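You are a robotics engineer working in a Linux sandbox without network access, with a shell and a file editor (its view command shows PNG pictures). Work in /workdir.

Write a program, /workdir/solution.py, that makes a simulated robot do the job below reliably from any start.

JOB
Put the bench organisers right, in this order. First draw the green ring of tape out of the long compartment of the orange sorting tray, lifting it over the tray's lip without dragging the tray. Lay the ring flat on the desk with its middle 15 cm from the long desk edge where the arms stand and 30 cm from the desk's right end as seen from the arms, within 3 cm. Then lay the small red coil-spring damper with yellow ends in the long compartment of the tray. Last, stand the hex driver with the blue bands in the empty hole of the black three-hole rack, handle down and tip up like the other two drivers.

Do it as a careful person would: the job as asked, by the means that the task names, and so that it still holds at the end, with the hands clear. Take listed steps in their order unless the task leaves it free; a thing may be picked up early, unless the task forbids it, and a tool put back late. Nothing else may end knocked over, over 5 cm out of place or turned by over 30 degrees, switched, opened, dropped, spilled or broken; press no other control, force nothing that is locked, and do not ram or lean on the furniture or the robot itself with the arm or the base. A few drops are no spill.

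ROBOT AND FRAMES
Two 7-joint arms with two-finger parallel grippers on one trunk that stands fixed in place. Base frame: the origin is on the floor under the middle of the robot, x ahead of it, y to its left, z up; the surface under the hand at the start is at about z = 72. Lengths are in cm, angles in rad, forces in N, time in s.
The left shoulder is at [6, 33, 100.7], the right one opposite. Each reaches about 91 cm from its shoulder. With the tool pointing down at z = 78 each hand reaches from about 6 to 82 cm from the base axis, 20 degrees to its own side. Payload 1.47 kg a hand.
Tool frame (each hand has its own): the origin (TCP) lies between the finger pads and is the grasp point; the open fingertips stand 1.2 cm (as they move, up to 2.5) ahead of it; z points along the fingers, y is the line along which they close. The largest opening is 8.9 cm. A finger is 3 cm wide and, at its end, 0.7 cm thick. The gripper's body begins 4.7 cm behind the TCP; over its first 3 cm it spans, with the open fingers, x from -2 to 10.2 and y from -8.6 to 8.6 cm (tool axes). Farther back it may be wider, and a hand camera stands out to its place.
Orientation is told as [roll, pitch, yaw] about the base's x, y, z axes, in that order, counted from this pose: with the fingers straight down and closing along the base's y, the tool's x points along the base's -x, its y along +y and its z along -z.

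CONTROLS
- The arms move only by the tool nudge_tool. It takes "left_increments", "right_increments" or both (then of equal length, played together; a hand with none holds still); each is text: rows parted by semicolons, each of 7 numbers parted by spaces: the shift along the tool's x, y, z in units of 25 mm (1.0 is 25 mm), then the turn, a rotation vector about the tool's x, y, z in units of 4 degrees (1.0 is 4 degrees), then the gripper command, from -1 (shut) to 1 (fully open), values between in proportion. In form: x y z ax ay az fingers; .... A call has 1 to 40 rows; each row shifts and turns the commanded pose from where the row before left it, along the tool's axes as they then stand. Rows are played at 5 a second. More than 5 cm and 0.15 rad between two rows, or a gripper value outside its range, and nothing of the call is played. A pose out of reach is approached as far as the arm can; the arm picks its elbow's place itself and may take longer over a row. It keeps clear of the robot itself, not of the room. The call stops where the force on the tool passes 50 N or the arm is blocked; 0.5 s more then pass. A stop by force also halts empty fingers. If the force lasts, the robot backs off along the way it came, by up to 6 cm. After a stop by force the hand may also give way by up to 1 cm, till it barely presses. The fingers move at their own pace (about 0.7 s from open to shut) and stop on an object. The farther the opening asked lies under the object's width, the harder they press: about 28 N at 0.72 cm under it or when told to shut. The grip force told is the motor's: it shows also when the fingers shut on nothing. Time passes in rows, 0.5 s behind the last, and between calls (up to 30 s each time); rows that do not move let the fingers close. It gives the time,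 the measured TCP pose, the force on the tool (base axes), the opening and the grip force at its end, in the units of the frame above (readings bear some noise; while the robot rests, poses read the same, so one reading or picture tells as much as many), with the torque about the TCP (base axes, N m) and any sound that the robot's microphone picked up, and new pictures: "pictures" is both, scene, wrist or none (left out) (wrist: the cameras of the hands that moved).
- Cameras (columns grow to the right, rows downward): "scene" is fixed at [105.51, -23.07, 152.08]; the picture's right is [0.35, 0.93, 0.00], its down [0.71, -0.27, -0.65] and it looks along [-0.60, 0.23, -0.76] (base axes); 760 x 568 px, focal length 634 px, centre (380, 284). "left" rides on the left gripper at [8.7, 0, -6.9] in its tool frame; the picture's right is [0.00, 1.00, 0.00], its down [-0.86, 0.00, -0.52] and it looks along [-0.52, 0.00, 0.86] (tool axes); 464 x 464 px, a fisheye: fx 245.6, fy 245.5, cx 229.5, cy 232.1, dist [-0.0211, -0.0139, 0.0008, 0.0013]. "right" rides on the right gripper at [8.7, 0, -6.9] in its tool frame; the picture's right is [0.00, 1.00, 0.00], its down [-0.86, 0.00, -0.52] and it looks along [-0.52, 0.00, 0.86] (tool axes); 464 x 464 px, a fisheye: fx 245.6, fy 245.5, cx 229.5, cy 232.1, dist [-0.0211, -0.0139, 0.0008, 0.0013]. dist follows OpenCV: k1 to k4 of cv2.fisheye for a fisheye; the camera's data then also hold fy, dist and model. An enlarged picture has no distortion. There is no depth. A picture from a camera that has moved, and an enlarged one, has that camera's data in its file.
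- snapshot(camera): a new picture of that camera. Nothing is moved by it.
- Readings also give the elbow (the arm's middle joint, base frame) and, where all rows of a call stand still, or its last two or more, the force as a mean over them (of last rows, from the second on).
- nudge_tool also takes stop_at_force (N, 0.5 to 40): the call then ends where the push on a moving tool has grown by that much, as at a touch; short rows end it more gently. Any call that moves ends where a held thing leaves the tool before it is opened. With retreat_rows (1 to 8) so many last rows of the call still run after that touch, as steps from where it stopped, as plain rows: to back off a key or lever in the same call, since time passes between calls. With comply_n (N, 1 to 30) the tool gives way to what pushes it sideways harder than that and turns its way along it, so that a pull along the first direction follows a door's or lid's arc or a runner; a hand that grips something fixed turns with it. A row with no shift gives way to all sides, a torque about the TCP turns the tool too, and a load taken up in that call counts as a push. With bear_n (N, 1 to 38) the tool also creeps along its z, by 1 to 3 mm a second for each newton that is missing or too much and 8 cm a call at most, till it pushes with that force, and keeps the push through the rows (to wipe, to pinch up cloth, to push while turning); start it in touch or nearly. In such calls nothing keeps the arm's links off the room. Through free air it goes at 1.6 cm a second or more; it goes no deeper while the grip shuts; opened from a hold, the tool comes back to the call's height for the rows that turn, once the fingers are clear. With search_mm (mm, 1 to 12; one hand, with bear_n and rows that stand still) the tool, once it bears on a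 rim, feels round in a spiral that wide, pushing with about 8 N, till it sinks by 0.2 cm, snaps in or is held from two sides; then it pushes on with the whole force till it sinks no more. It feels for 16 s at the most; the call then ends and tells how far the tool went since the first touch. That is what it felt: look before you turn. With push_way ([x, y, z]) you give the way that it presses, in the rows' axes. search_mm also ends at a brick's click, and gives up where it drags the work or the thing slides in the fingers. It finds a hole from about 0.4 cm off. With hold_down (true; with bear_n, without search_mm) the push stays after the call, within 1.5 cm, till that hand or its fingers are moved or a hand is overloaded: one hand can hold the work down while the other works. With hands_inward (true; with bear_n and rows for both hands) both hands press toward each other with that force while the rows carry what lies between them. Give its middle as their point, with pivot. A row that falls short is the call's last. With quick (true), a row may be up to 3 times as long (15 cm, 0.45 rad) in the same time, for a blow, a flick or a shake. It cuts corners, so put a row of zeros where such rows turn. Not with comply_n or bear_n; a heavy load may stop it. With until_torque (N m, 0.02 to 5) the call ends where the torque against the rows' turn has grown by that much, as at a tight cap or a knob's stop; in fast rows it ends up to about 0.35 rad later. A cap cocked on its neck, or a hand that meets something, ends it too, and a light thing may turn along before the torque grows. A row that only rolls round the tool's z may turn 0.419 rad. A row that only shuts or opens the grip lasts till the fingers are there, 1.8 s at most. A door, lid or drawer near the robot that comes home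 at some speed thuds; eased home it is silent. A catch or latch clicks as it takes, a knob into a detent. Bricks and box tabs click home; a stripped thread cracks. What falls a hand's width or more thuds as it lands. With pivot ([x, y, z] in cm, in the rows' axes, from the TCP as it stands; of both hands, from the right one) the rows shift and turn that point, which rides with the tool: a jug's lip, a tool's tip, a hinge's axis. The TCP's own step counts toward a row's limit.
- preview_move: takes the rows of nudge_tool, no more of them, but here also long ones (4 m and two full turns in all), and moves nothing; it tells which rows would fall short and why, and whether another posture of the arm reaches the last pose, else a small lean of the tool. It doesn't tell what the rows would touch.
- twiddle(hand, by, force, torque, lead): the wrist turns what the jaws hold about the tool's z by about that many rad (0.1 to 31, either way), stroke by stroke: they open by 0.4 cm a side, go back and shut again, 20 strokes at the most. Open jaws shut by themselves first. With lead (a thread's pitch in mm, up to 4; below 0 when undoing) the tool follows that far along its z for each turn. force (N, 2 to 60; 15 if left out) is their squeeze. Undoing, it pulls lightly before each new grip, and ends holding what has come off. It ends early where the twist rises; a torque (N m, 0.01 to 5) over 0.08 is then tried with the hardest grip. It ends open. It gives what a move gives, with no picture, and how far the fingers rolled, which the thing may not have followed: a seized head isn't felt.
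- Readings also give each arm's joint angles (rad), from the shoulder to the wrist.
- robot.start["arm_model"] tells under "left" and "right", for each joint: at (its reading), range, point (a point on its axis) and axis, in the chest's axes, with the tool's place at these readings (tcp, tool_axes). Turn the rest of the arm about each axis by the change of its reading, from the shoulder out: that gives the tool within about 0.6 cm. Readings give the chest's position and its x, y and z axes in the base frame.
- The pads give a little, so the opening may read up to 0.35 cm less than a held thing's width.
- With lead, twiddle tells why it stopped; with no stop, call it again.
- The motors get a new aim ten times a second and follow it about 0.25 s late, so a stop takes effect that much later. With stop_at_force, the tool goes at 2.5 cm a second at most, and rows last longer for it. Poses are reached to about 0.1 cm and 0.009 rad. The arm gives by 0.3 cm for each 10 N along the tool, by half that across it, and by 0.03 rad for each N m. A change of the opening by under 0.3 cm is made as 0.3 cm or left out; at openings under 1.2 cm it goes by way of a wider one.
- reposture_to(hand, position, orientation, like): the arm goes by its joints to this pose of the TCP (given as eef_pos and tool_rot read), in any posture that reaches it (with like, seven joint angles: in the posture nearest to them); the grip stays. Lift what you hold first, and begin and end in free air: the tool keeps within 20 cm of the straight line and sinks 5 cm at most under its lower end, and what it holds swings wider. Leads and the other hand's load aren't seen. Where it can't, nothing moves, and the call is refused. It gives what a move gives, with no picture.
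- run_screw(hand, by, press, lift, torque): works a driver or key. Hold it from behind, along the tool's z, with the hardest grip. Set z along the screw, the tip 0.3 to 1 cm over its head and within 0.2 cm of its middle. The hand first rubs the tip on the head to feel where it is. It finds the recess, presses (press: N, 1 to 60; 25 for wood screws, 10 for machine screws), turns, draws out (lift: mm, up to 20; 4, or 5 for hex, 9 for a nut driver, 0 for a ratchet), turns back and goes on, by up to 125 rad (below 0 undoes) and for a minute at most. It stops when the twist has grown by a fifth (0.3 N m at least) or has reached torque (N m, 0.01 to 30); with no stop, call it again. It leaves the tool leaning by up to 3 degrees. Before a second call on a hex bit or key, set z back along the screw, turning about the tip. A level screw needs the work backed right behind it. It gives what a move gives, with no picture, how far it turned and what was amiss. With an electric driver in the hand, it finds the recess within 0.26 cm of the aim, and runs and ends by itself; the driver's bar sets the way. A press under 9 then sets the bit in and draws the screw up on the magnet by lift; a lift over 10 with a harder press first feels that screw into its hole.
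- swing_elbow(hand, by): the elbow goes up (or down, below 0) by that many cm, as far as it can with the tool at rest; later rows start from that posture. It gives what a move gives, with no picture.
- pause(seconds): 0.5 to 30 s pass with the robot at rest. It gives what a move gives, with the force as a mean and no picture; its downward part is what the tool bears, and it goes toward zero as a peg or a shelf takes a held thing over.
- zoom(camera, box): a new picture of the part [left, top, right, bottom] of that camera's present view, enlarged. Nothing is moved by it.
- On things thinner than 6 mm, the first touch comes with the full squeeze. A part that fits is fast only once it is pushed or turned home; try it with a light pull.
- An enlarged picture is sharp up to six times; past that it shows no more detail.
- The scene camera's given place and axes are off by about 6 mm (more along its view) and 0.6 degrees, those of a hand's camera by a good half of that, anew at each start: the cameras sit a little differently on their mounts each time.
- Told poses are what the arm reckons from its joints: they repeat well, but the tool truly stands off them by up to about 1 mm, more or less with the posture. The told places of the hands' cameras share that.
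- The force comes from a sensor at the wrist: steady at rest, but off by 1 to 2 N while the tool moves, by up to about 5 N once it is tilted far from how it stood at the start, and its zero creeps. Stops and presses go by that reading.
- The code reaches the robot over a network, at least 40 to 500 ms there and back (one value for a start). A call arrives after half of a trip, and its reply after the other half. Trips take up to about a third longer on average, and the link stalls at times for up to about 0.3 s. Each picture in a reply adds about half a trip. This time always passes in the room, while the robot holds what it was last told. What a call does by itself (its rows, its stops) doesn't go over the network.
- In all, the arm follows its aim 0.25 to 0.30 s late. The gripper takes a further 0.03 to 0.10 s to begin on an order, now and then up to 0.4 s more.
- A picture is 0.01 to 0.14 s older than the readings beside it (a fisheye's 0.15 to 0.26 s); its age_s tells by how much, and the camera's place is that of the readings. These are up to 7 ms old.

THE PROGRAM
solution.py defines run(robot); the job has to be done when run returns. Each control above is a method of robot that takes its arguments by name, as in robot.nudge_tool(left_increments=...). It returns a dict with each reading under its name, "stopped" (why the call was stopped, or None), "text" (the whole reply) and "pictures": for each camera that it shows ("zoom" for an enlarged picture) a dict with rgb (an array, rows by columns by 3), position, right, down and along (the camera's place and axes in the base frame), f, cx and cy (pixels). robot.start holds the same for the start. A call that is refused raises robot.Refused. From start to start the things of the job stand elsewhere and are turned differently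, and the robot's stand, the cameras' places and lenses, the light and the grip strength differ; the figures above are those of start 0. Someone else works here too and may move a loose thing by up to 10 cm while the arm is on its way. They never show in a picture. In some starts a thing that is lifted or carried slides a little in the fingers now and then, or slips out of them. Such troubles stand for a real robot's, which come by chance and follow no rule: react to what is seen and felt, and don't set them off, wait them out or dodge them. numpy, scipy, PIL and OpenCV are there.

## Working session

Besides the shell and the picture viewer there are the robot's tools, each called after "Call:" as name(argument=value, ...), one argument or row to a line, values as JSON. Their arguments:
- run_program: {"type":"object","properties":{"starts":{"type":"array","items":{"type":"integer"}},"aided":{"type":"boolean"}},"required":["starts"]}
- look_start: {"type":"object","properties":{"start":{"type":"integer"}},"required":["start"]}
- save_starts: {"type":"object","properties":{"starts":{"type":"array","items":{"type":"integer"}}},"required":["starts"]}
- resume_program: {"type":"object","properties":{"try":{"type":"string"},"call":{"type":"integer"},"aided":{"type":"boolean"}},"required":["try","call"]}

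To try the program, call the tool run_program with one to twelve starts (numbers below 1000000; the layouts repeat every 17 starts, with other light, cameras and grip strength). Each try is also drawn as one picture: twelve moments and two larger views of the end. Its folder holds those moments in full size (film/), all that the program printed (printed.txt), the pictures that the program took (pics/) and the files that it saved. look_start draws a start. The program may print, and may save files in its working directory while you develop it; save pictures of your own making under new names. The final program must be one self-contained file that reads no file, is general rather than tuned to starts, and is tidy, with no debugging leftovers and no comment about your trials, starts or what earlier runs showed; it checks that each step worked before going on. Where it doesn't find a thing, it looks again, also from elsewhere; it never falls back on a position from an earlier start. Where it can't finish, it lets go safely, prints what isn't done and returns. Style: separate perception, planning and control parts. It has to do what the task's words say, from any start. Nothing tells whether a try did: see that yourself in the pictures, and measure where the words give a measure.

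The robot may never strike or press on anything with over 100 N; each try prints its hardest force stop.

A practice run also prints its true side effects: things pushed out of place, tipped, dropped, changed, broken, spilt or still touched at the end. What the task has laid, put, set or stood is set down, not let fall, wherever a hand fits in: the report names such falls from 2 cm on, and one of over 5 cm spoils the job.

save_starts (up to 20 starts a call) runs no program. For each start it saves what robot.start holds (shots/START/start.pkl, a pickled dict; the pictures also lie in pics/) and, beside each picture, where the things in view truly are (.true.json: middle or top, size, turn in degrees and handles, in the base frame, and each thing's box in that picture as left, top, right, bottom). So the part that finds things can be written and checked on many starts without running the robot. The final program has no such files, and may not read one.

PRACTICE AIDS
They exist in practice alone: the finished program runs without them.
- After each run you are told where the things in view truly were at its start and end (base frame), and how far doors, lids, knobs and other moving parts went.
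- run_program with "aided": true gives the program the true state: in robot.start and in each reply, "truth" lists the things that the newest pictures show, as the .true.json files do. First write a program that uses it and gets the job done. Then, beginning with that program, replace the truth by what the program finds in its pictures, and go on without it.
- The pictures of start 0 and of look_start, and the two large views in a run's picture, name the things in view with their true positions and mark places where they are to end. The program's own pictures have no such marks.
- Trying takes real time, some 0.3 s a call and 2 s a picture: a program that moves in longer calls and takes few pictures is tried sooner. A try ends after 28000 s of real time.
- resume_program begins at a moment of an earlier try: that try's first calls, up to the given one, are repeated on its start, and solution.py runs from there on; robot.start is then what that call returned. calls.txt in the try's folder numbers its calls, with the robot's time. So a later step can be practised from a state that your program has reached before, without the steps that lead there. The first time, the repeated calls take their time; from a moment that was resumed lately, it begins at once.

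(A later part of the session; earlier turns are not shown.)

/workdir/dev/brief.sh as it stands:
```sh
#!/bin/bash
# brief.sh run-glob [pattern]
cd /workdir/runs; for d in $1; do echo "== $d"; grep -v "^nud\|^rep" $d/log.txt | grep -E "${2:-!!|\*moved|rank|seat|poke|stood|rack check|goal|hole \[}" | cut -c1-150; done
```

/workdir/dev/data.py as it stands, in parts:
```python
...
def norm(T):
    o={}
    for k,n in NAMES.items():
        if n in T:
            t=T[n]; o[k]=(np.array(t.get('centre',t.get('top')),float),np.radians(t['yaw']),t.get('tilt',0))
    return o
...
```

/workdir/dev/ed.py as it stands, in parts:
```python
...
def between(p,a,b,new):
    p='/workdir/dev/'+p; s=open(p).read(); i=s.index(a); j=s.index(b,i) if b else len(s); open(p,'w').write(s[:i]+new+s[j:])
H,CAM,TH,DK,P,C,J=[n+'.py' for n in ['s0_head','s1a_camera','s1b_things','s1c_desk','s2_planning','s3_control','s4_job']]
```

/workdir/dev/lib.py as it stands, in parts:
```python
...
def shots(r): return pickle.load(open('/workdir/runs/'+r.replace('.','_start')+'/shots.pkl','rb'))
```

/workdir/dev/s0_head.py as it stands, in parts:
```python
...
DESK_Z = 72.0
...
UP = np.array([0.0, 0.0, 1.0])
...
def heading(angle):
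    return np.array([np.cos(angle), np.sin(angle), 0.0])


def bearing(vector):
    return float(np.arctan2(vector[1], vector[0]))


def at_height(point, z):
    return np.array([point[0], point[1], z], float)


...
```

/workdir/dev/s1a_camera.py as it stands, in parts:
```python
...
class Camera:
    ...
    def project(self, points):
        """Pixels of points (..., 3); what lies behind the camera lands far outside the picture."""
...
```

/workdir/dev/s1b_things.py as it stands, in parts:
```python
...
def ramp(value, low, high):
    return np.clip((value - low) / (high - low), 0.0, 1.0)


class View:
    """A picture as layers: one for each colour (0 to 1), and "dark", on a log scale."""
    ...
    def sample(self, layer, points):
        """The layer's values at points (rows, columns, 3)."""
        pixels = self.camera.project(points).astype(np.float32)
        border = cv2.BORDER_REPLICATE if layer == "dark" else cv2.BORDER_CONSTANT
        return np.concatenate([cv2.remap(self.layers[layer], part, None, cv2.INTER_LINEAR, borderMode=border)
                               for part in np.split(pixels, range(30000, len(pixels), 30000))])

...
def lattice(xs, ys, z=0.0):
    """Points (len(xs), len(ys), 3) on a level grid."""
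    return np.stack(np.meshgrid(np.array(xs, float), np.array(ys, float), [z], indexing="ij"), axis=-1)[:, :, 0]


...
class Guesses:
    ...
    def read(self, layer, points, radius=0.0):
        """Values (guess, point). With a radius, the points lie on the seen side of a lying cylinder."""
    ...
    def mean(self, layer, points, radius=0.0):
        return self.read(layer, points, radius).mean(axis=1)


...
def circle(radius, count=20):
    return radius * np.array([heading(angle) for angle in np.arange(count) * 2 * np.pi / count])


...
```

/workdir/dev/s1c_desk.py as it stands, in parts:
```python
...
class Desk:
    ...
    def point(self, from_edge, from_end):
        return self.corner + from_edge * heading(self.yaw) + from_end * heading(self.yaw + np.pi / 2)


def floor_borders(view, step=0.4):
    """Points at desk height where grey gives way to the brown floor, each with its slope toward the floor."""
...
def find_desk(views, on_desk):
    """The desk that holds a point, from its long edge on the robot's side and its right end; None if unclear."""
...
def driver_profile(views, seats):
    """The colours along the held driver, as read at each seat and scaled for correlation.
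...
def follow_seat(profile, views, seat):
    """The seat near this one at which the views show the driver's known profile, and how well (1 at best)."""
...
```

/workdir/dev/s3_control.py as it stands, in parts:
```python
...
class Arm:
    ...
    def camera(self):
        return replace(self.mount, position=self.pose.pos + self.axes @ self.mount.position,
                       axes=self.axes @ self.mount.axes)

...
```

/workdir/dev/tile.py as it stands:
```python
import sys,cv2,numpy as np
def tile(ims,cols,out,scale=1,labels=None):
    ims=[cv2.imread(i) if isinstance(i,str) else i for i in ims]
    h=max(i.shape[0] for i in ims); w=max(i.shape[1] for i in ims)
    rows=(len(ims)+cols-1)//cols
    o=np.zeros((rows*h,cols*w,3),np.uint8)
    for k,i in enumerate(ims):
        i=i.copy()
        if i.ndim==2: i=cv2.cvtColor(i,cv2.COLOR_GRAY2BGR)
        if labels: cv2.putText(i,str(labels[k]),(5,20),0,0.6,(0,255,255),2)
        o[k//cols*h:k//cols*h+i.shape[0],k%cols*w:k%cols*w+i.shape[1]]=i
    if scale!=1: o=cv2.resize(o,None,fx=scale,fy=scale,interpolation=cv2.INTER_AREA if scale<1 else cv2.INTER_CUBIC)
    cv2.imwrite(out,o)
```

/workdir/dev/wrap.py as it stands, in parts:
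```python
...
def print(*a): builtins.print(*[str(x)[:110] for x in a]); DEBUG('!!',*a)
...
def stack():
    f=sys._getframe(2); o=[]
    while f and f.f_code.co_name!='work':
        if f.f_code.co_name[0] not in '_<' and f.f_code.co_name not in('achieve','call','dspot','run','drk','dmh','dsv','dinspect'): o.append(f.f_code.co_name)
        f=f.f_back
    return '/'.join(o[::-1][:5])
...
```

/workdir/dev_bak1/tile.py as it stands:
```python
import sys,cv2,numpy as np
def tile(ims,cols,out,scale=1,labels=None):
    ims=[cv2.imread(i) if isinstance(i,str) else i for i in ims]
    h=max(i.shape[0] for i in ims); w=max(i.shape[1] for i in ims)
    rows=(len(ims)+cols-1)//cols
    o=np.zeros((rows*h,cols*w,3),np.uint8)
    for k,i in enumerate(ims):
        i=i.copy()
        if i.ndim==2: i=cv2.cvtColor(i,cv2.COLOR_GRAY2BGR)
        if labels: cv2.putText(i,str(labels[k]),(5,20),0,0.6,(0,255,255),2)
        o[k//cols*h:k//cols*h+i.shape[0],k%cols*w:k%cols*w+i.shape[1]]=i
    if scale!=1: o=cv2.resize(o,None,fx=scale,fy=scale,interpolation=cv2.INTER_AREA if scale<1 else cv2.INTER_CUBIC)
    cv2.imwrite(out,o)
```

```bash
cd /workdir; ls runs | tail -8; grep -v "^nud\|^rep" runs/013_start32/log.txt | cut -c1-190
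```

```text
012_start27
012_start29
012_start30
012_start31
013_start21
013_start31
013_start32
013_start33
   spot 3 green tape ring 0.895 [39.22 15.24] 223.4 err [0.52 0.24]
   spot 3 orange tray 0.641 [35.83 14.96] -0.0 err [ 0.83 -0.04]
   spot 3 red damper 0.946 [39.35 29.81] 169.5 err [0.65 0.11]
   spot 3 blue-banded driver 0.444 [ 30.92 -16.11] 176.8 err [0.52 0.89]
   spot 6 rack's empty hole NONE
   spot 8 rack's empty hole 0.812 [ 62.82 -23.71] 265.6 err [-0.18  0.09]
   goal [33.88 -3.31 72.  ] err [0.88 1.69 0.  ]
   rank [(0.13, 'r', 0.0), (0.18, 'l', 0.0), (0.21, 'r', 0.0), (0.33, 'l', 0.0)] 0.836
   insp 9 green tape ring 0.999 [39.11 14.93 74.1 ] 223.4 err [ 0.41 -0.07]
   insp 10 green tape ring 0.998 [38.96 14.85 74.1 ] 223.4 err [ 0.26 -0.15]
   *held insulating tape [0.21 0.03 1.46] -90.0 0 6.21 24.5
   spot 11 green tape ring 0.959 [33.66 -3.44] 223.4 err [ 0.06 -0.14]
   spot 12 orange tray 0.755 [35.91 14.91] -0.4 err [ 0.91 -0.12]
   rank [(0.18, 'l', 0.0), (0.47, 'l', 0.0), (0.48, 'r', 0.0), (0.58, 'r', 0.0)] 1.098
   insp 13 red damper 1.209 [38.37 29.74 72.7 ] 168.2 err [-0.33  0.04]
   insp 14 red damper 1.212 [38.43 29.95 72.7 ] 169.9 err [-0.27  0.25]
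   *held spare damper [0.32 0.   1.88] 170.0 0 1.36 61.0
   spot 15 orange tray 0.718 [35.37 15.58] 0.8 err [0.37 0.64]
   spot 16 red damper 0.979 [39.03 15.93] 92.5 err [-0.17  0.63]
   spot 17 rack's empty hole 0.713 [ 62.88 -23.91] 269.4 err [-0.12 -0.11]
   spot 19 rack's empty hole 0.691 [ 62.98 -23.42] 269.0 err [-0.02  0.38]
   hole [ 63.01 -23.9   77.  ] 269.033 err [ 0.01 -0.1 ]
   rank [(0.37, 'l', 0.0), (0.64, 'l', 0.15), (0.94, 'r', 0.15), (1.09, 'r', 0.15), (1.25, 'r', 0.0), (1.57, 'l', 0.15), (2.13, 'r', 0.0), (2.62, 'r', 0.15), (2.95, 'r', 0.15)] 3.66
   insp 21 blue-banded driver 0.875 [ 30.6  -17.19  72.8 ] 179.4 err [ 0.2  -0.19]
   *moved blue banded hex driver [ 30.4 -17.   72.8] -90.0 -> [ 28.2 -25.5  72.8] -87.0 90 stand_driver/take/move 112.7
   *moved blue banded hex driver [ 28.2 -25.5  72.8] -87.0 -> [ 28.  -26.2  72.8] -87.0 90 stand_driver/take/inspect/snapshot None
   !! Setback: the blue-banded driver is not where it was seen
   spot 23 blue-banded driver 0.384 [ 28.05 -26.12] 181.7 err [0.05 0.08]
   rank [(2.17, 'r', 0.0), (2.29, 'r', 0.15), (2.54, 'r', 0.15)] 1.932
   rank [(0.09, 'r', 0.0), (0.19, 'r', 0.0), (0.34, 'l', 0.0), (1.16, 'l', 0.0)] 0.748
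   insp 24 blue-banded driver 0.834 [ 28.2  -26.45  72.8 ] 182.8 err [ 0.2  -0.25]
   insp 25 blue-banded driver 0.866 [ 28.15 -26.37  72.8 ] 182.0 err [ 0.15 -0.17]
   *held blue banded hex driver [3.15 0.04 1.85] -88.0 90 1.65 139.1
   *moved blue banded hex driver [ 28.  -26.4  72.8] -88.0 -> [ 28.3 -26.   72.8] -89.0 90 stand_driver/relay_driver/lift/move 140.4
   !! Setback: stopped in row 4 (right hand): the held thing left the tool
   spot 26 blue-banded driver 0.491 [ 28.43 -26.31] 182.4 err [ 0.13 -0.31]
   rank [(2.14, 'r', 0.0), (2.23, 'r', 0.15), (2.5, 'r', 0.15)] 2.014
   rank [(0.08, 'r', 0.0), (0.19, 'r', 0.0), (0.33, 'l', 0.0), (1.04, 'l', 0.0)] 0.929
   insp 27 blue-banded driver 0.836 [ 28.37 -26.12  72.8 ] 181.2 err [ 0.07 -0.12]
   insp 28 blue-banded driver 0.834 [ 28.36 -26.    72.8 ] 181.9 err [ 0.06 -0.  ]
   spot 29 blue-banded driver 0.823 [ 31.74 -16.  ] 177.9 err [ 0.04 -0.  ]
   rank [(0.46, 'l', 0.0), (0.72, 'r', 0.15), (0.73, 'l', 0.15), (0.86, 'r', 0.15), (1.51, 'r', 0.0), (1.75, 'r', 0.0), (2.15, 'r', 0.15), (2.51, 'r', 0.15)] 3.371
   insp 30 blue-banded driver 0.915 [ 32.18 -15.9   72.8 ] 176.8 err [0.48 0.1 ]
   insp 31 blue-banded driver 0.894 [ 32.12 -16.    72.8 ] 176.1 err [0.42 0.  ]
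   *held blue banded hex driver [ 1.66 -0.05  1.73] -94.0 90 1.65 200.0
   *moved blue banded hex driver [ 37.4 -19.4  79. ] -45.0 -> [ 39.6 -23.8  72.8] -21.0 90 stand_driver/insert_driver/carry/move 207.6
   !! Setback: stopped in row 8 (left hand): the held thing left the tool
   spot 34 blue-banded driver 0.446 [ 39.4  -23.64] 246.5 err [-0.2   0.16]
   rank [(0.4, 'l', 0.0), (0.58, 'l', 0.15), (0.77, 'r', 0.15), (1.54, 'l', 0.15), (1.71, 'r', 0.0), (1.8, 'r', 0.0), (1.88, 'r', 0.15), (1.89, 'r', 0.15), (2.22, 'r', 0.15)] 3.61
   insp 35 blue-banded driver 0.842 [ 39.81 -23.33  72.8 ] 249.2 err [0.21 0.47]
   insp 36 blue-banded driver 0.879 [ 39.73 -23.32  72.8 ] 249.5 err [0.13 0.48]
   *held blue banded hex driver [ 1.41 -0.03  1.88] 89.0 4 1.65 252.6
   rack check 0.59 [-0.79  0.39  0.  ]
   seat [ 1.15  1.9  -0.26] [ 0.97  1.98 -0.32] 0.945
   seat [ 1.15  1.9  -0.26] [ 1.01  1.95 -0.32] 0.906
   poke 0.0 0.0 [-0.05 -0.11 -0.47]
   stood 0.857
   spot 45 green tape ring 0.851 [33.77 -3.42] 223.4 err [ 0.17 -0.12]
   spot 46 orange tray 0.732 [35.9  15.26] 0.2 err [0.9  0.27]
   spot 47 red damper 0.637 [39.7  15.36] 92.2 err [0.5  0.06]
   !! All three steps are done.
```

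```bash
cd /workdir; cat dev/lib.py dev/show.py dev/t_desk.py; grep -h "goal" runs/01[0-3]_*/log.txt
```

```text
import sys,time; sys.path.insert(0,'/workdir/dev')
from data import *
def DEBUG(*a): print(*a)
exec(''.join(open(f'/workdir/dev/{n}.py').read()+'\n' for n in ['s0_head','s1a_camera','s1b_things','s1c_desk','s2_planning','s3_control','s4_job']))
np.set_printoptions(precision=2,suppress=True,linewidth=200)
def shots(r): return pickle.load(open('/workdir/runs/'+r.replace('.','_start')+'/shots.pkl','rb'))
import sys,pickle; sys.path.insert(0,'/workdir/dev')
from tile import tile
ims=[];lab=[]
for a in sys.argv[2:]:
    r,ks=a.split(':'); S=pickle.load(open('/workdir/runs/'+r.replace('.','_start')+'/shots.pkl','rb'))
    for k in ks.split(','): ims.append(S[int(k)]['pic']['rgb'][...,::-1].copy()); lab.append(f'{r}:{k}')
tile(ims,int(sys.argv[1]),'/workdir/view/a.jpg',min(1,1400/464/int(sys.argv[1])),lab)
import sys,time,collections; sys.path.insert(0,'/workdir/dev')
from data import *
DBG=[]
exec(''.join(open(f'/workdir/dev/{n}.py').read() for n in ['s0_head','s1a_camera','s1b_things','s1c_desk']))
G=collections.defaultdict(list)
pats=sys.argv[1].split(',') if len(sys.argv)>1 else ('006_*','009_*')
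for s in load(pats,starts=False):
    if s['tag']=='survey' and s['cam'] in('left','right'): G[s['run']].append(s)
for r,L in G.items():
    T=L[-1]['truth']; c,y,_=T['desk']; y+=np.pi/2; goal=c+heading(y)-48*heading(y+np.pi/2)
    t=time.time(); d=find_desk([View(s['pic']) for s in L[:2]],T['tape'][0])
    print(r,None if d is None else (np.round(d.point(15,30)-goal,2)[:2],round(np.degrees(d.yaw-y),1),np.round(DBG)),round(time.time()-t,1))
   goal [ 33.4  -19.62  72.  ] err [0.4  0.38 0.  ]
   !! Setback: the left arm fell short of its goal (stopped in row 3 (left hand): the held thing left the tool; the commanded pose is now the measured one)
   !! Setback: the left arm fell short of its goal (stopped in row 3 (left hand): the held thing left the tool; the commanded pose is now the measured one)
   !! Setback: the left arm fell short of its goal (stopped in row 3 (left hand): the held thing left the tool; the commanded pose is now the measured one)
   !! Setback: the left arm fell short of its goal (stopped in row 3 (left hand): the held thing left the tool; the commanded pose is now the measured one)
   goal [37.59 -4.81 72.  ] err [-0.41  0.19  0.  ]
   !! Setback: the right arm fell short of its goal (stopped in row 6 (right hand): the held thing left the tool; the commanded pose is now the measured one)
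   goal [ 33.22 -10.46  72.  ] err [ 0.22 -0.46  0.  ]
   goal [32.9  -9.31 72.  ] err [-0.1   0.69  0.  ]
   goal [ 33.23 -19.66  72.  ] err [0.23 0.34 0.  ]
   goal [33.08 -4.48 72.  ] err [0.08 0.52 0.  ]
   goal [ 33.38 -15.18  72.  ] err [ 0.38 -0.18  0.  ]
   goal [51.07  4.96 72.  ] err [-0.49  0.    0.  ]
   goal [ 33.26 -10.49  72.  ] err [ 0.26 -0.49  0.  ]
   goal [51.08  5.06 72.  ] err [-0.48  0.11  0.  ]
   goal [33.88 -3.31 72.  ] err [0.88 1.69 0.  ]
   goal [33.08 -9.85 72.  ] err [0.08 0.15 0.  ]
```

```bash
cd /workdir; cat > dev/t_desk2.py <<'E'
from lib import *
import glob
def show(r):
    S=shots(r); L=[s for s in S if s['tag'].startswith('tape_is_laid/survey/views') and s['cam'] in('left','right')]
    T=L[-1]['truth']; t=T['desk front']; c=np.array(t.get('centre',t.get('top')),float); y=np.radians(t['yaw'])+np.pi/2
    goal=c+heading(y)-48*heading(y+np.pi/2); corner=goal-15*heading(y)-30*heading(y+np.pi/2)
    V=[View(s['pic']) for s in L]; tape=np.array(T['insulating tape'].get('centre',T['insulating tape'].get('top')))
    d=find_desk(V,tape)
    print(r,len(L),(d.point(15,30)-goal)[:2],round(np.degrees(d.yaw-y),1),(d.corner-corner)[:2])
    return V,L,d,corner,y
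if __name__=='__main__':
    V,L,d,corner,y=show(sys.argv[1])
    ims=[]
    for v,s in zip(V,L):
        im=cv2.resize(s['pic']['rgb'][...,::-1].copy(),None,fx=1.5,fy=1.5)
        p,sl=floor_borders(v)
        for q in v.camera.project(np.c_[p,np.full(len(p),72.)]): im[int(q[1]*1.5),int(q[0]*1.5)]=(0,255,255)
        for dd,col in ((d,(0,0,255)),(Desk(at_height(corner,72),y),(0,255,0))):
            for a in np.arange(0,120,3.):
                for w in (dd.point(a*0.5,0),dd.point(0,a)):
                    q=v.camera.project(w)*1.5
                    if 0<q[0]<690 and 0<q[1]<690: cv2.circle(im,(int(q[0]),int(q[1])),1,col,-1)
        ims.append(im)
    cv2.imwrite('/workdir/view/a.jpg',np.hstack(ims))
E
cd dev; python3 t_desk2.py 013.32
```

```text
013.32 2 [0.76 1.66] 0.5 [1.02 1.53]
```

View /workdir/view/a.jpg

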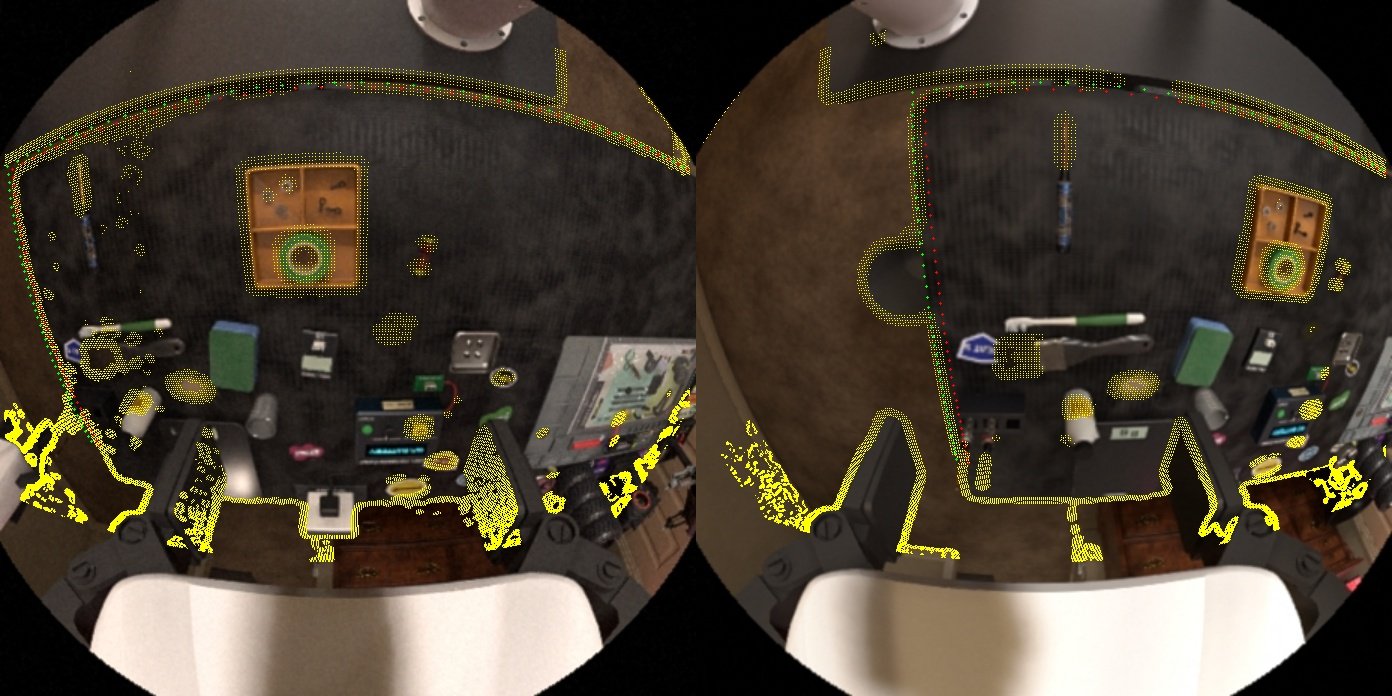

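```bash
cd /workdir/dev; cat ed.py; python3 - <<'E'
from ed import *
between(DK,'def floor_borders','def driver_profile','''def floor_borders(view, step=0.4):
    """Points at desk height where grey gives way to the brown floor.

    Each comes with its slope toward the floor, and with how steeply it is seen: a slanting view places it less well.
    """
    area = lattice(np.arange(8.0, 120.0, step), np.arange(-110.0, 110.0, step), DESK_Z)
    floor = cv2.GaussianBlur(ramp(view.sample("orange", area), 0.1, 0.45), (0, 0), 1.0)
    slope = np.stack(np.gradient(floor), axis=-1) * step
    lit = cv2.erode((view.sample("dark", area) < 3.0).astype(np.uint8), np.ones((3, 3))) > 0
    pixels = view.camera.project(area)
    in_view = np.all((pixels > 3) & (pixels + 4 < view.camera.size), axis=-1)
    border = lit & in_view & (np.linalg.norm(slope, axis=-1) > 0.04 * step)
    sight = view.camera.position - area[border]
    return area[border][:, :2], slope[border], sight[:, 2] / np.linalg.norm(sight, axis=1)


def longest_edge(borders, outward, least):
    """Offset and seen length of the best straight border that faces outward, at an offset over the least."""
    points, slopes, steepness = borders
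    normal = heading(outward)[:2]
    weight, offset = slopes @ normal, points @ normal
    weight *= weight > 0.9 * np.linalg.norm(slopes, axis=1)
    bins = np.arange(least, least + 110.0, 0.2)
    lengths, trust = (np.convolve(np.histogram(offset, bins, weights=weights)[0], np.hanning(13), "same")
                      for weights in (weight, weight * steepness ** 4))
    best = np.argmax(trust * (np.abs(bins[:-1] - bins[np.argmax(lengths)]) < 2.5))
    return bins[best] + 0.1, lengths.max()


def find_desk(views, on_desk):
    """The desk that holds a point, from its long edge on the robot's side and its right end; None if unclear."""
    borders = [np.concatenate(part) for part in zip(*map(floor_borders, views))]
    best, best_length = None, 0.0
    for yaw in np.radians(np.arange(-70.0, 70.0, 0.5)):
        back, right = heading(yaw + np.pi), heading(yaw - np.pi / 2)
        edge, edge_length = longest_edge(borders, yaw + np.pi, on_desk @ back + 4.0)
        end, end_length = longest_edge(borders, yaw - np.pi / 2, on_desk @ right + 4.0)
        if edge < 0 and min(edge_length, end_length) > 15.0 and 2 * edge_length + end_length > best_length:
            best, best_length = Desk(at_height(edge * back + end * right, DESK_Z), yaw), 2 * edge_length + end_length
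    return best


''')
E
grep -n "def driver_profile" s1c_desk.py
cat > t_desk3.py <<'E'
from t_desk2 import *
for d in sorted(glob.glob('/workdir/runs/01[0-9]_*')):
    try: show(d.split('/')[-1].replace('_start','.'))
    except Exception as e: print(d,e)
E
python3 t_desk3.py; sed -i 's/,np.round(DBG))/)/' t_desk.py; python3 t_desk.py
```

```text
def sub(p,a,b):
    p='/workdir/dev/'+p; s=open(p).read(); assert a in s,(p,a); open(p,'w').write(s.replace(a,b))
def between(p,a,b,new):
    p='/workdir/dev/'+p; s=open(p).read(); i=s.index(a); j=s.index(b,i) if b else len(s); open(p,'w').write(s[:i]+new+s[j:])
H,CAM,TH,DK,P,C,J=[n+'.py' for n in ['s0_head','s1a_camera','s1b_things','s1c_desk','s2_planning','s3_control','s4_job']]
56:def driver_profile(views, seats):
/workdir/runs/010_start0 [Errno 2] No such file or directory: '/workdir/runs/010_start0/shots.pkl'
/workdir/runs/010_start17 [Errno 2] No such file or directory: '/workdir/runs/010_start17/shots.pkl'
/workdir/runs/011_start27 list index out of range
/workdir/runs/011_start28 list index out of range
/workdir/runs/012_start21 list index out of range
/workdir/runs/012_start23 list index out of range
/workdir/runs/012_start27 list index out of range
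/workdir/runs/012_start29 list index out of range
/workdir/runs/012_start30 list index out of range
/workdir/runs/012_start31 list index out of range
013.21 2 [ 0.2 -0.1] 0.0 [ 0.2 -0.1]
013.31 2 [-0.49  0.08] 0.5 [-0.39 -0.19]
013.32 2 [0.77 0.26] 0.5 [1.03 0.13]
013.33 2 [-0.03  0.25] 0.5 [0.23 0.12]
006.10 (array([0.2, 0.9]), np.float64(0.0)) 0.9
006.13 (array([0.4, 0.7]), np.float64(0.0)) 0.9
006.14 (array([-0.58, -0.81]), np.float64(1.5)) 0.9
006.3 (array([-0.2,  0.3]), np.float64(0.0)) 0.8
009.18 (array([0.6, 0.3]), np.float64(0.0)) 1.0
009.19 (array([-0.2,  0.5]), np.float64(0.0)) 1.0
009.21 (array([ 0.2, -0.3]), np.float64(0.0)) 1.0
009.22 (array([-0.4,  0.3]), np.float64(0.0)) 1.1
009.23 (array([-0.03,  0.65]), np.float64(0.5)) 1.1
009.24 (array([-0.23,  0.25]), np.float64(0.5)) 1.1
009.25 (array([0.2, 0.5]), np.float64(0.0)) 1.2
009.26 (array([0.6, 0.3]), np.float64(0.0)) 1.0
```

```bash
cd /workdir/dev; python3 - <<'E'
import re
s=open('t_desk2.py').read()
s=s.replace("L=[s for s in S if s['tag'].startswith('tape_is_laid/survey/views') and s['cam'] in('left','right')]","L=[s for s in S if 'survey' in s['tag'] and s['cam'] in('left','right')][:2]")
open('t_desk2.py','w').write(s)
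E
python3 t_desk3.py; ./brief.sh "013_start21 013_start31 013_start33"
```

```text
/workdir/runs/010_start0 [Errno 2] No such file or directory: '/workdir/runs/010_start0/shots.pkl'
/workdir/runs/010_start17 [Errno 2] No such file or directory: '/workdir/runs/010_start17/shots.pkl'
011.27 2 [0.17 0.05] 0.5 [ 0.44 -0.08]
011.28 2 [-0.4 -0.1] 0.0 [-0.4 -0.1]
012.21 2 [ 0.2 -0.1] 0.0 [ 0.2 -0.1]
012.23 2 [-0.23  0.65] 0.5 [0.03 0.52]
012.27 2 [0.17 0.25] 0.5 [0.43 0.12]
012.29 2 [0.17 0.45] 0.5 [0.43 0.32]
012.30 2 [0.17 0.05] 0.5 [ 0.44 -0.08]
012.31 2 [-0.49  0.08] 0.5 [-0.39 -0.19]
013.21 2 [ 0.2 -0.1] 0.0 [ 0.2 -0.1]
013.31 2 [-0.49  0.08] 0.5 [-0.39 -0.19]
013.32 2 [0.77 0.26] 0.5 [1.03 0.13]
013.33 2 [-0.03  0.25] 0.5 [0.23 0.12]
== 013_start21
   goal [ 33.26 -10.49  72.  ] err [ 0.26 -0.49  0.  ]
   rank [(0.1, 'r', 0.0), (0.13, 'l', 0.0), (0.18, 'l', 0.0), (0.22, 'r', 0.0)] 0.831
   rank [(0.1, 'l', 0.0), (0.23, 'l', 0.0)] 0.838
   hole [ 62.96 -28.86  77.  ] 269.841 err [-0.04 -0.06]
   rank [(1.22, 'l', 0.15), (1.24, 'l', 0.0), (1.4, 'r', 0.15), (1.77, 'r', 0.15), (2.42, 'r', 0.0)] 3.086
   *moved blue banded hex driver [ 30.4 -22.5  76.1] -90.0 -> [ 43.5 -21.2  72.8] -160.0 90 stand_driver/insert_driver/carry/move 137.3
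   !! Setback: stopped in row 15 (right hand): the held thing left the tool
   rank [(0.46, 'r', 0.15), (1.05, 'r', 0.15), (2.67, 'r', 0.0), (2.82, 'r', 0.15), (2.89, 'r', 0.15)] 3.03
   rack check 0.886 [-0.45  0.32  0.  ]
   seat [ 1.19  1.94 -0.26] [ 1.01  2.1  -0.25] 0.947
   seat [ 1.19  1.94 -0.26] [ 0.9   2.23 -0.24] 0.968
   poke 0.0 0.0 [ 0.01  0.02 -0.22]
   *moved red banded hex driver [ 63.  -32.   80.8] -90.0 -> [ 63.1 -32.4  80.8] -90.0 3 stand_driver/insert_driver/let_go/set_fingers 187.0
   *moved red banded hex driver [ 63.1 -32.4  80.8] -90.0 -> [ 62.9 -32.   80.8] -86.0 0 stand_driver/insert_driver/shift 189.0
   stood 0.844
   !! All three steps are done.
== 013_start31
   goal [51.08  5.06 72.  ] err [-0.48  0.11  0.  ]
   rank [(0.15, 'l', 0.0), (0.27, 'l', 0.0)] 0.691
   rank [(0.12, 'l', 0.0), (0.27, 'l', 0.0)] 0.826
   hole [ 59.56 -29.41  77.  ] 225.231 err [0.06 0.09]
   rank [(0.63, 'l', 0.0), (0.84, 'l', 0.15), (0.89, 'l', 0.15), (0.93, 'r', 0.0), (1.09, 'r', 0.15), (1.29, 'r', 0.15), (2.34, 'l', 0.15)] 3.651
   rack check 0.583 [-0.19  0.21  0.  ]
   seat [ 1.13  1.94 -0.27] [ 1.12  1.95 -0.26] 0.978
   seat [ 1.13  1.94 -0.27] [ 1.12  1.95 -0.27] 0.972
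   poke 0.0 0.0 [ 0.08 -0.03 -0.64]
   stood 0.854
   !! All three steps are done.
== 013_start33
   goal [33.08 -9.85 72.  ] err [0.08 0.15 0.  ]
   rank [(0.11, 'l', 0.0), (0.12, 'r', 0.0), (0.18, 'l', 0.0), (0.23, 'r', 0.0)] 0.832
   rank [(0.23, 'l', 0.0), (0.35, 'l', 0.0)] 0.9
   hole [ 62.83 -28.88  77.  ] 272.144 err [-0.17 -0.08]
   rank [(1.34, 'r', 0.15), (1.52, 'l', 0.15), (2.03, 'r', 0.15), (2.44, 'r', 0.0)] 2.998
   *moved blue banded hex driver [ 30.4 -22.   72.8] -90.0 -> [ 35.1 -25.9  72.8] -91.0 90 stand_driver/take/move 108.8
   *moved blue banded hex driver [ 35.1 -25.9  72.8] -91.0 -> [ 36.2 -26.8  72.8] -90.0 90 stand_driver/take/inspect/snapshot None
   !! Setback: the blue-banded driver is not where it was seen
   *moved blue banded hex driver [ 36.2 -26.8  72.8] -90.0 -> [ 36.5 -27.1  72.8] -90.0 90 recover/set_fingers 110.9
   rank [(0.37, 'r', 0.15), (0.76, 'l', 0.15), (1.43, 'r', 0.15), (1.58, 'r', 0.0), (2.5, 'r', 0.15)] 3.378
   rack check 0.849 [-0.58 -0.09  0.  ]
   seat [ 1.13  1.91 -0.26] [ 0.71  2.36 -0.24] 0.73
   seat [ 1.13  1.91 -0.26] [ 0.7   2.33 -0.24] 0.783
   poke 0.0 0.0 [-0.04  0.04  3.83]
   seat [ 1.13  1.91 -0.26] [ 0.69  2.33 -0.24] 0.767
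   poke 0.3 0.0 [0.02 0.02 3.81]
   seat [ 1.13  1.91 -0.26] [ 0.68  2.37 -0.24] 0.783
   poke -0.3 0.0 [ 0.05  0.05 -0.76]
   *moved blue banded hex driver [ 62.8 -28.8  80.8] 106.0 -> [ 63.1 -28.7  80.8] 106.0 0 stand_driver/insert_driver/let_go/set_fingers 164.2
   *moved red banded hex driver [ 63.  -32.   80.8] -90.0 -> [ 63.1 -32.4  80.8] -90.0 3 stand_driver/insert_driver/let_go/set_fingers 164.2
   *moved red banded hex driver [ 63.1 -32.4  80.8] -90.0 -> [ 62.8 -31.9  80.8] -77.0 0 stand_driver/insert_driver/shift 166.0
   stood 0.792
   !! All three steps are done.
```

```bash
cd /workdir; grep -n "insert_driver\|held\|seat\|poke" runs/013_start33/log.txt | cut -c1-200 | tail -42; python3 - <<'E'
import sys; sys.path.insert(0,'/workdir/dev')
from lib import *
for r in ['013.33','013.21','013.31','013.32']:
    S=shots(r)
    for k,s in enumerate(S):
        if 'insert' in s['tag'] or 'stood' in s['tag']:
            h=[h for h in s['tools'] if np.linalg.norm(s['tools'][h][0]-np.array(s['pic']['position']))<13][0]
            p,a,o=s['tools'][h]; t=s['truth']['blue banded hex driver']
            if s['cam']!='zoom' or 'stood' in s['tag']: print(r,k,s['tag'][-40:],h,p,np.degrees(bearing(a[:,1])-np.pi/2).round(),o,a.T@(np.array(t['centre'])-p),t['tilt'])
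E
```

```text
20:   *held insulating tape [0.33 0.   1.55] -90.0 0 6.22 21.0
42:   *held spare damper [ 0.04 -0.02  1.87] -165.0 2 1.37 55.7
92:   *held blue banded hex driver [1.37 0.04 1.85] -91.0 90 1.63 132.4
93:nud r [ 37.3 -27.2  78.2] [ 1.4 -0.8 -1.5  2.8 -1.5  0.7 -1.9] 1.63 134.1 stand_driver/insert_driver/lift/move 
94:nud r [ 55.6 -31.   86.4] [ 1.9 -1.2 -2.1  2.7 -0.3 -1.1 -1.1] 1.63 142.6 stand_driver/insert_driver/carry/move 
96:   seat [ 1.13  1.91 -0.26] [ 0.71  2.36 -0.24] 0.73
97:nud r [ 60.5 -29.6  86.9] [ 2.  -1.2 -2.   2.6 -0.2 -1.  -1.1] 1.63 145.3 stand_driver/insert_driver/carry/move 
98:   seat [ 1.13  1.91 -0.26] [ 0.7   2.33 -0.24] 0.783
99:nud r [ 60.4 -29.6  86.3] [ 2.  -1.3 -2.1  2.6 -0.2 -1.  -1.1] 1.63 147.3 stand_driver/insert_driver/move 
100:nud r [ 60.5 -29.5  84.5] [ 2.  -1.3 -2.1  2.5 -0.3 -1.1 -1.1] 1.63 149.5 stand_driver/insert_driver/feel stopped in row 8 (right hand): the force on the tool changed by as much as was asked; the 
101:   poke 0.0 0.0 [-0.04  0.04  3.83]
102:nud r [ 60.5 -29.6  86.2] [ 2.  -1.2 -2.   2.6 -0.2 -1.  -1.1] 1.63 150.6 stand_driver/insert_driver/move 
103:   seat [ 1.13  1.91 -0.26] [ 0.69  2.33 -0.24] 0.767
104:nud r [ 60.2 -29.7  86.3] [ 2.  -1.3 -2.1  2.6 -0.2 -1.1 -1.1] 1.63 152.5 stand_driver/insert_driver/move 
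105:nud r [ 60.2 -29.6  84.5] [ 2.  -1.3 -2.1  2.5 -0.3 -1.1 -1.1] 1.63 154.8 stand_driver/insert_driver/feel stopped in row 9 (right hand): the force on the tool changed by as much as was asked; the 
106:   poke 0.3 0.0 [0.02 0.02 3.81]
107:nud r [ 60.2 -29.7  86.3] [ 2.  -1.2 -2.   2.6 -0.2 -1.  -1.1] 1.63 155.8 stand_driver/insert_driver/move 
108:   seat [ 1.13  1.91 -0.26] [ 0.68  2.37 -0.24] 0.783
109:nud r [ 60.7 -29.4  86.2] [ 2.  -1.3 -2.1  2.5 -0.2 -1.1 -1.1] 1.63 157.7 stand_driver/insert_driver/move 
110:nud r [ 60.8 -29.4  79.9] [ 2.1 -1.4 -2.2  2.4 -0.4 -1.1 -1.1] 1.63 163.2 stand_driver/insert_driver/feel stopped in row 23 (right hand): the force on the tool changed by as much as was asked; the
111:   poke -0.3 0.0 [ 0.05  0.05 -0.76]
112:nud r [ 60.8 -29.4  79.9] [ 2.1 -1.4 -2.2  2.4 -0.4 -1.1 -1.1] 2.33 164.2 stand_driver/insert_driver/let_go/set_fingers 
113:   *moved blue banded hex driver [ 62.8 -28.8  80.8] 106.0 -> [ 63.1 -28.7  80.8] 106.0 0 stand_driver/insert_driver/let_go/set_fingers 164.2
114:   *moved red banded hex driver [ 63.  -32.   80.8] -90.0 -> [ 63.1 -32.4  80.8] -90.0 3 stand_driver/insert_driver/let_go/set_fingers 164.2
115:nud r [ 55.7 -31.   81.2] [ 1.9 -1.4 -2.2  2.6 -0.5 -1.1 -1.1] 2.33 166.0 stand_driver/insert_driver/shift 
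116:   *moved red banded hex driver [ 63.1 -32.4  80.8] -90.0 -> [ 62.8 -31.9  80.8] -77.0 0 stand_driver/insert_driver/shift 166.0
013.33 27 r/insert_driver/views_of_driver/snapshot right [ 37.34 -27.16  74.94] -1.0 1.63 [1.37 0.04 1.85] 90
013.33 29 stand_driver/insert_driver/snapshot right [ 55.57 -31.    86.41] -163.0 1.63 [ 1.32 -0.    1.83] 0
013.33 30 driver/end_pose/views_of_driver/snapshot right [ 55.57 -31.    86.41] -163.0 1.63 [ 1.41 -0.    1.81] 0
013.33 32 driver/end_pose/views_of_driver/snapshot right [ 60.53 -29.56  86.86] -163.0 1.63 [1.4  0.03 1.77] 2
013.33 34 driver/end_pose/views_of_driver/snapshot right [ 60.46 -29.59  86.23] -163.0 1.63 [1.37 0.03 1.84] 1
013.33 36 driver/end_pose/views_of_driver/snapshot right [ 60.23 -29.74  86.32] -163.0 1.63 [ 1.37 -0.05  1.79] 1
013.33 38 driver_is_stood/shows_it/look right [ 55.66 -30.97  81.25] -163.0 2.33 [1.33 0.06 7.65] 0
013.21 22 r/insert_driver/views_of_driver/snapshot right [ 31.07 -22.52  74.98] -0.0 1.64 [1.21 0.02 1.93] 90
013.21 28 r/insert_driver/views_of_driver/snapshot right [ 43.31 -22.16  74.98] -70.0 1.64 [ 1.26 -0.06  1.92] 90
013.21 30 stand_driver/insert_driver/snapshot right [ 55.55 -30.72  86.43] -166.0 1.64 [1.22 0.03 1.97] 0
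013.21 31 driver/end_pose/views_of_driver/snapshot right [ 55.55 -30.72  86.43] -166.0 1.64 [1.22 0.03 1.97] 0
013.21 33 driver/end_pose/views_of_driver/snapshot right [ 60.77 -29.45  86.55] -166.0 1.64 [ 1.27 -0.02  1.95] 1
013.21 35 driver_is_stood/shows_it/look right [ 55.46 -30.77  81.52] -166.0 2.32 [ 1.1  -0.01  7.72] 0
013.31 22 r/insert_driver/views_of_driver/snapshot left [42.24 -2.48 74.97] -44.0 1.63 [1.74 0.05 1.78] 90
013.31 24 stand_driver/insert_driver/snapshot left [ 54.24 -24.03  86.3 ] -225.0 1.63 [1.74 0.02 1.82] 0
013.31 25 driver/end_pose/views_of_driver/snapshot left [ 54.24 -24.03  86.3 ] -225.0 1.63 [1.84 0.02 1.79] 0
013.31 27 driver/end_pose/views_of_driver/snapshot left [ 57.98 -27.91  86.46] -225.0 1.63 [ 1.76 -0.01  1.73] 0
013.31 29 driver_is_stood/shows_it/look left [ 54.26 -24.1   81.  ] -225.0 2.32 [ 1.77 -0.01  7.32] 0
013.32 32 r/insert_driver/views_of_driver/snapshot left [ 32.76 -15.93  74.9 ] -4.0 1.65 [ 1.66 -0.05  1.73] 90
013.32 37 r/insert_driver/views_of_driver/snapshot left [ 39.97 -22.75  74.93] 69.0 1.65 [ 1.62 -0.03  1.77] 90
013.32 39 stand_driver/insert_driver/snapshot left [ 55.32 -23.9   86.52] -181.0 1.65 [ 1.41 -0.03  1.88] 4
013.32 40 driver/end_pose/views_of_driver/snapshot left [ 55.32 -23.9   86.52] -181.0 1.65 [ 1.41 -0.03  1.88] 4
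013.32 42 driver/end_pose/views_of_driver/snapshot left [ 60.84 -23.72  86.58] -181.0 1.65 [1.5  0.04 1.88] 0
013.32 44 driver_is_stood/shows_it/look left [ 55.58 -23.84  81.76] -181.0 2.32 [1.49 0.11 7.44] 0
```

```bash
cd /workdir; python3 dev/show.py 3 013.33:27,32,38 013.33:28,33 013.21:34; cat dev/t_seat.py
```

```text
import sys,time,collections; sys.path.insert(0,'/workdir/dev')
from data import *
exec(''.join(open(f'/workdir/dev/{n}.py').read() for n in ['s0_head','s1a_camera','s1b_things','s1c_desk']))
np.set_printoptions(precision=2,suppress=True)
ref={}
for s in load(('006_start3','006_start10','009_start22'),starts=False):
    if s['tag'] not in('driver grasp','driver mid','driver over') or s['pic']['rgb'].shape[1]!=464: continue
    pos,ax,w=s['tools']['right']; v=View(s['pic']); c=v.camera
    v.camera=replace(c,position=(c.position-pos)@ax,axes=ax.T@c.axes)
    tc,y,tilt=s['truth']['driver']; rel=ax.T@(tc-pos)
    if s['tag']=='driver grasp':
        d=ax.T@heading(y+np.pi/2+np.pi); seat=np.array([rel[0],rel[2],np.arctan2(d[2],d[0])]); ref[s['cam']]=(driver_looks(v,seat)[0],seat); print(s['id'],seat)
    else:
        looks,seat=ref[s['cam']]; t=time.time(); n,sc=follow_seat(looks,v,seat); up=ax.T@UP
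        print('  ',s['id'],s['cam'],s['tag'],'d',n[:2]-seat[:2],'deg %.1f'%np.degrees(n[2]-seat[2]),'true d',rel[[0,2]]-seat[:2],'tilt est %.1f'%np.degrees(n[2]-np.arctan2(up[2],up[0])),tilt,'sc %.2f t %.1f'%(sc,time.time()-t))
```

View /workdir/view/a.jpg

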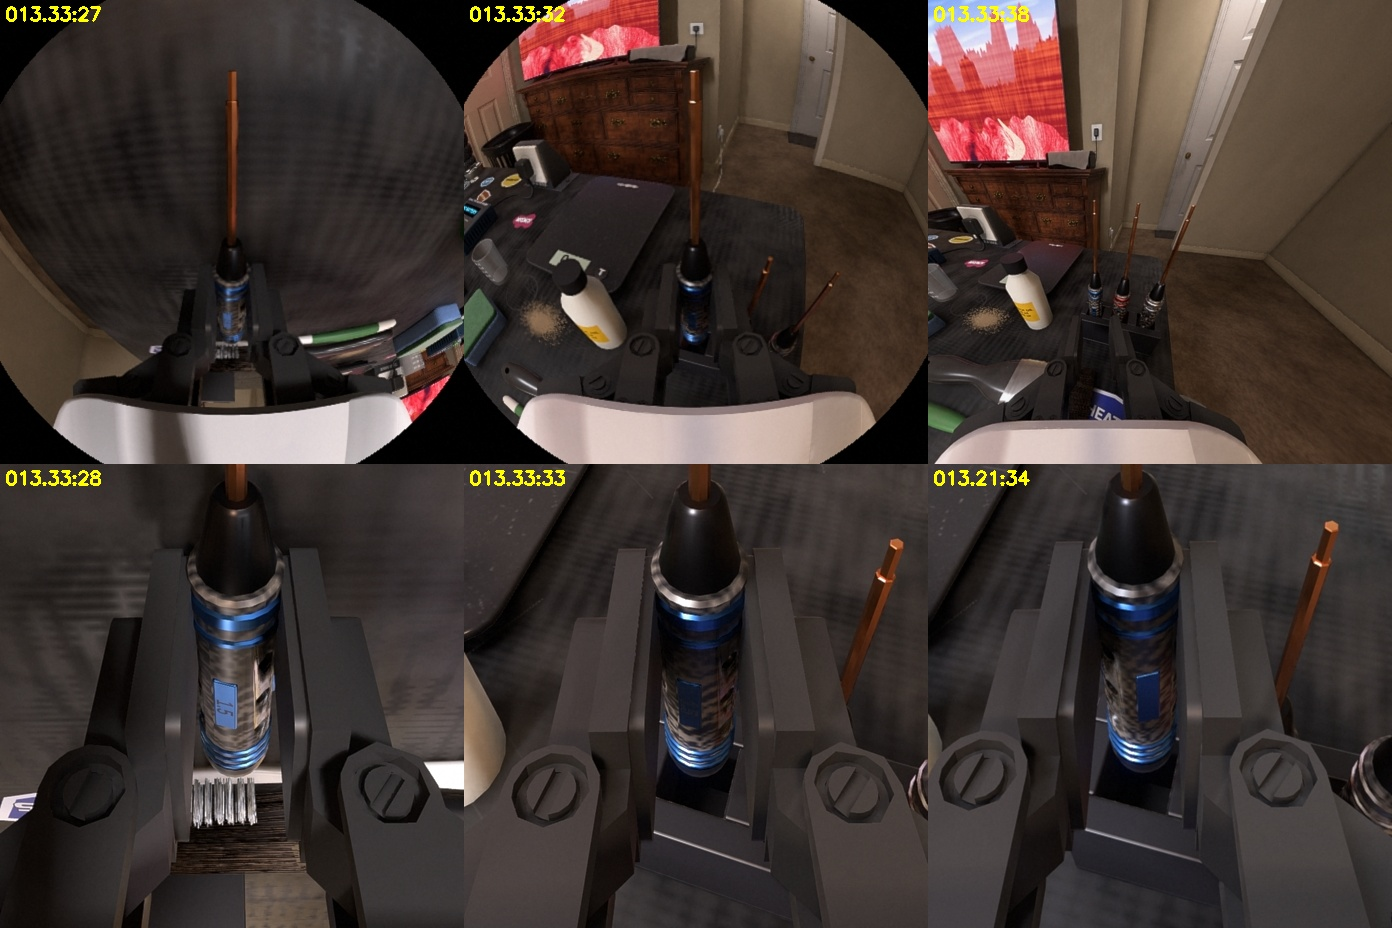

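```bash
cd /workdir/dev; cat > t_seat2.py <<'E'
from lib import *
import glob
def cases():
    for d in sorted(glob.glob('/workdir/runs/0[1-9][0-9]_*/shots.pkl')):
        r=d.split('/')[-2].replace('_start','.'); S=shots(r); ref=None
        for k,s in enumerate(S):
            if 'views_of_driver' in s['tag'] and s['cam']!='zoom' and 'blue banded hex driver' in s['truth']:
                h=s['cam']; p,a,o=s['tools'][h]; t=s['truth']['blue banded hex driver']
                rel=a.T@(np.array(t['centre'])-p)
                pics=[s['pic'],S[k+1]['pic']]
                if 'end_pose' not in s['tag']: ref=(pics,p,a,rel)
                elif ref: yield r,k,ref,(pics,p,a,rel),t['tilt']
def mk(c):
    pics,p,a,rel=c; V=[View(x) for x in pics]; c0=V[0].camera
    for v in V: v.camera=replace(v.camera,position=(c0.position-p)@a,axes=a.T@c0.axes)
    return V
if __name__=='__main__':
    E=[]
    for r,k,ref,now,tilt in cases():
        seat=np.array([1.15,1.92,-0.26]); prof=driver_profile(mk(ref),seat)[0]
        n,sc=follow_seat(prof,mk(now),seat); up=now[2].T@UP
        d=(n-seat)[:2]; td=(now[3]-ref[3])[[0,2]]; e=d-td
        side=e@[-np.sin(-.26),np.cos(-.26)]
        print(r,k,'d',d,'true',td,'side err %.2f'%side,'dang %.1f'%np.degrees(n[2]-seat[2]),'tilt est %.1f'%np.degrees(n[2]-np.arctan2(up[2],up[0])),tilt,'sc %.2f'%sc); E.append(side)
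    print(np.sqrt(np.mean(np.square(E))),np.abs(E).max())
E
python3 t_seat2.py
```

```text
012.23 30 d [0.05 0.02] true [-0.03  0.01] side err 0.03 dang 0.1 tilt est -0.3 0 sc 0.95
012.23 32 d [0.03 0.05] true [-0.05  0.01] side err 0.06 dang -0.0 tilt est -0.3 0 sc 0.94
012.27 49 d [-0.1   0.23] true [-0.04  0.01] side err 0.20 dang 1.1 tilt est 1.0 0 sc 0.97
012.27 51 d [-0.29  0.18] true [-0.24  0.07] side err 0.09 dang 1.0 tilt est -0.1 1 sc 0.97
012.29 24 d [-0.01 -0.03] true [-0.03 -0.09] side err 0.06 dang -2.8 tilt est -2.8 2 sc 0.96
012.29 26 d [ 0.2  -0.28] true [-0.23  0.03] side err -0.19 dang -10.6 tilt est -7.4 1 sc 0.88
012.30 45 d [-0.04 -0.03] true [ 0.09 -0.01] side err -0.04 dang 0.3 tilt est 0.1 0 sc 0.96
012.30 47 d [-0.08 -0.04] true [0.02 0.01] side err -0.07 dang 0.5 tilt est -0.0 0 sc 0.94
013.21 31 d [-0.79  0.68] true [-0.05  0.05] side err 0.42 dang 2.9 tilt est 2.9 0 sc 0.83
013.21 33 d [-0.34  0.25] true [0.01 0.03] side err 0.13 dang 1.9 tilt est 1.3 1 sc 0.90
013.31 25 d [-0.01  0.01] true [0.09 0.02] side err -0.03 dang -0.1 tilt est 0.3 0 sc 0.96
013.31 27 d [-0.03  0.01] true [ 0.01 -0.05] side err 0.04 dang 0.1 tilt est 0.4 0 sc 0.98
013.32 40 d [-0.08  0.14] true [-0.22  0.11] side err 0.06 dang -3.7 tilt est -3.8 4 sc 0.95
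013.32 42 d [-0.01  0.1 ] true [-0.12  0.11] side err 0.02 dang -3.6 tilt est 0.1 0 sc 0.91
013.33 30 d [-1.02  0.25] true [ 0.04 -0.04] side err 0.01 dang -18.4 tilt est -18.1 0 sc 0.76
013.33 32 d [-0.62  0.51] true [ 0.03 -0.08] side err 0.40 dang 2.0 tilt est 0.7 2 sc 0.80
013.33 34 d [-0.51  0.41] true [-0. -0.] side err 0.27 dang 2.1 tilt est 1.5 1 sc 0.76
013.33 36 d [-0.5   0.32] true [-0.   -0.06] side err 0.24 dang 16.8 tilt est 16.4 1 sc 0.72
0.18010771074166665 0.41769169970840536
```

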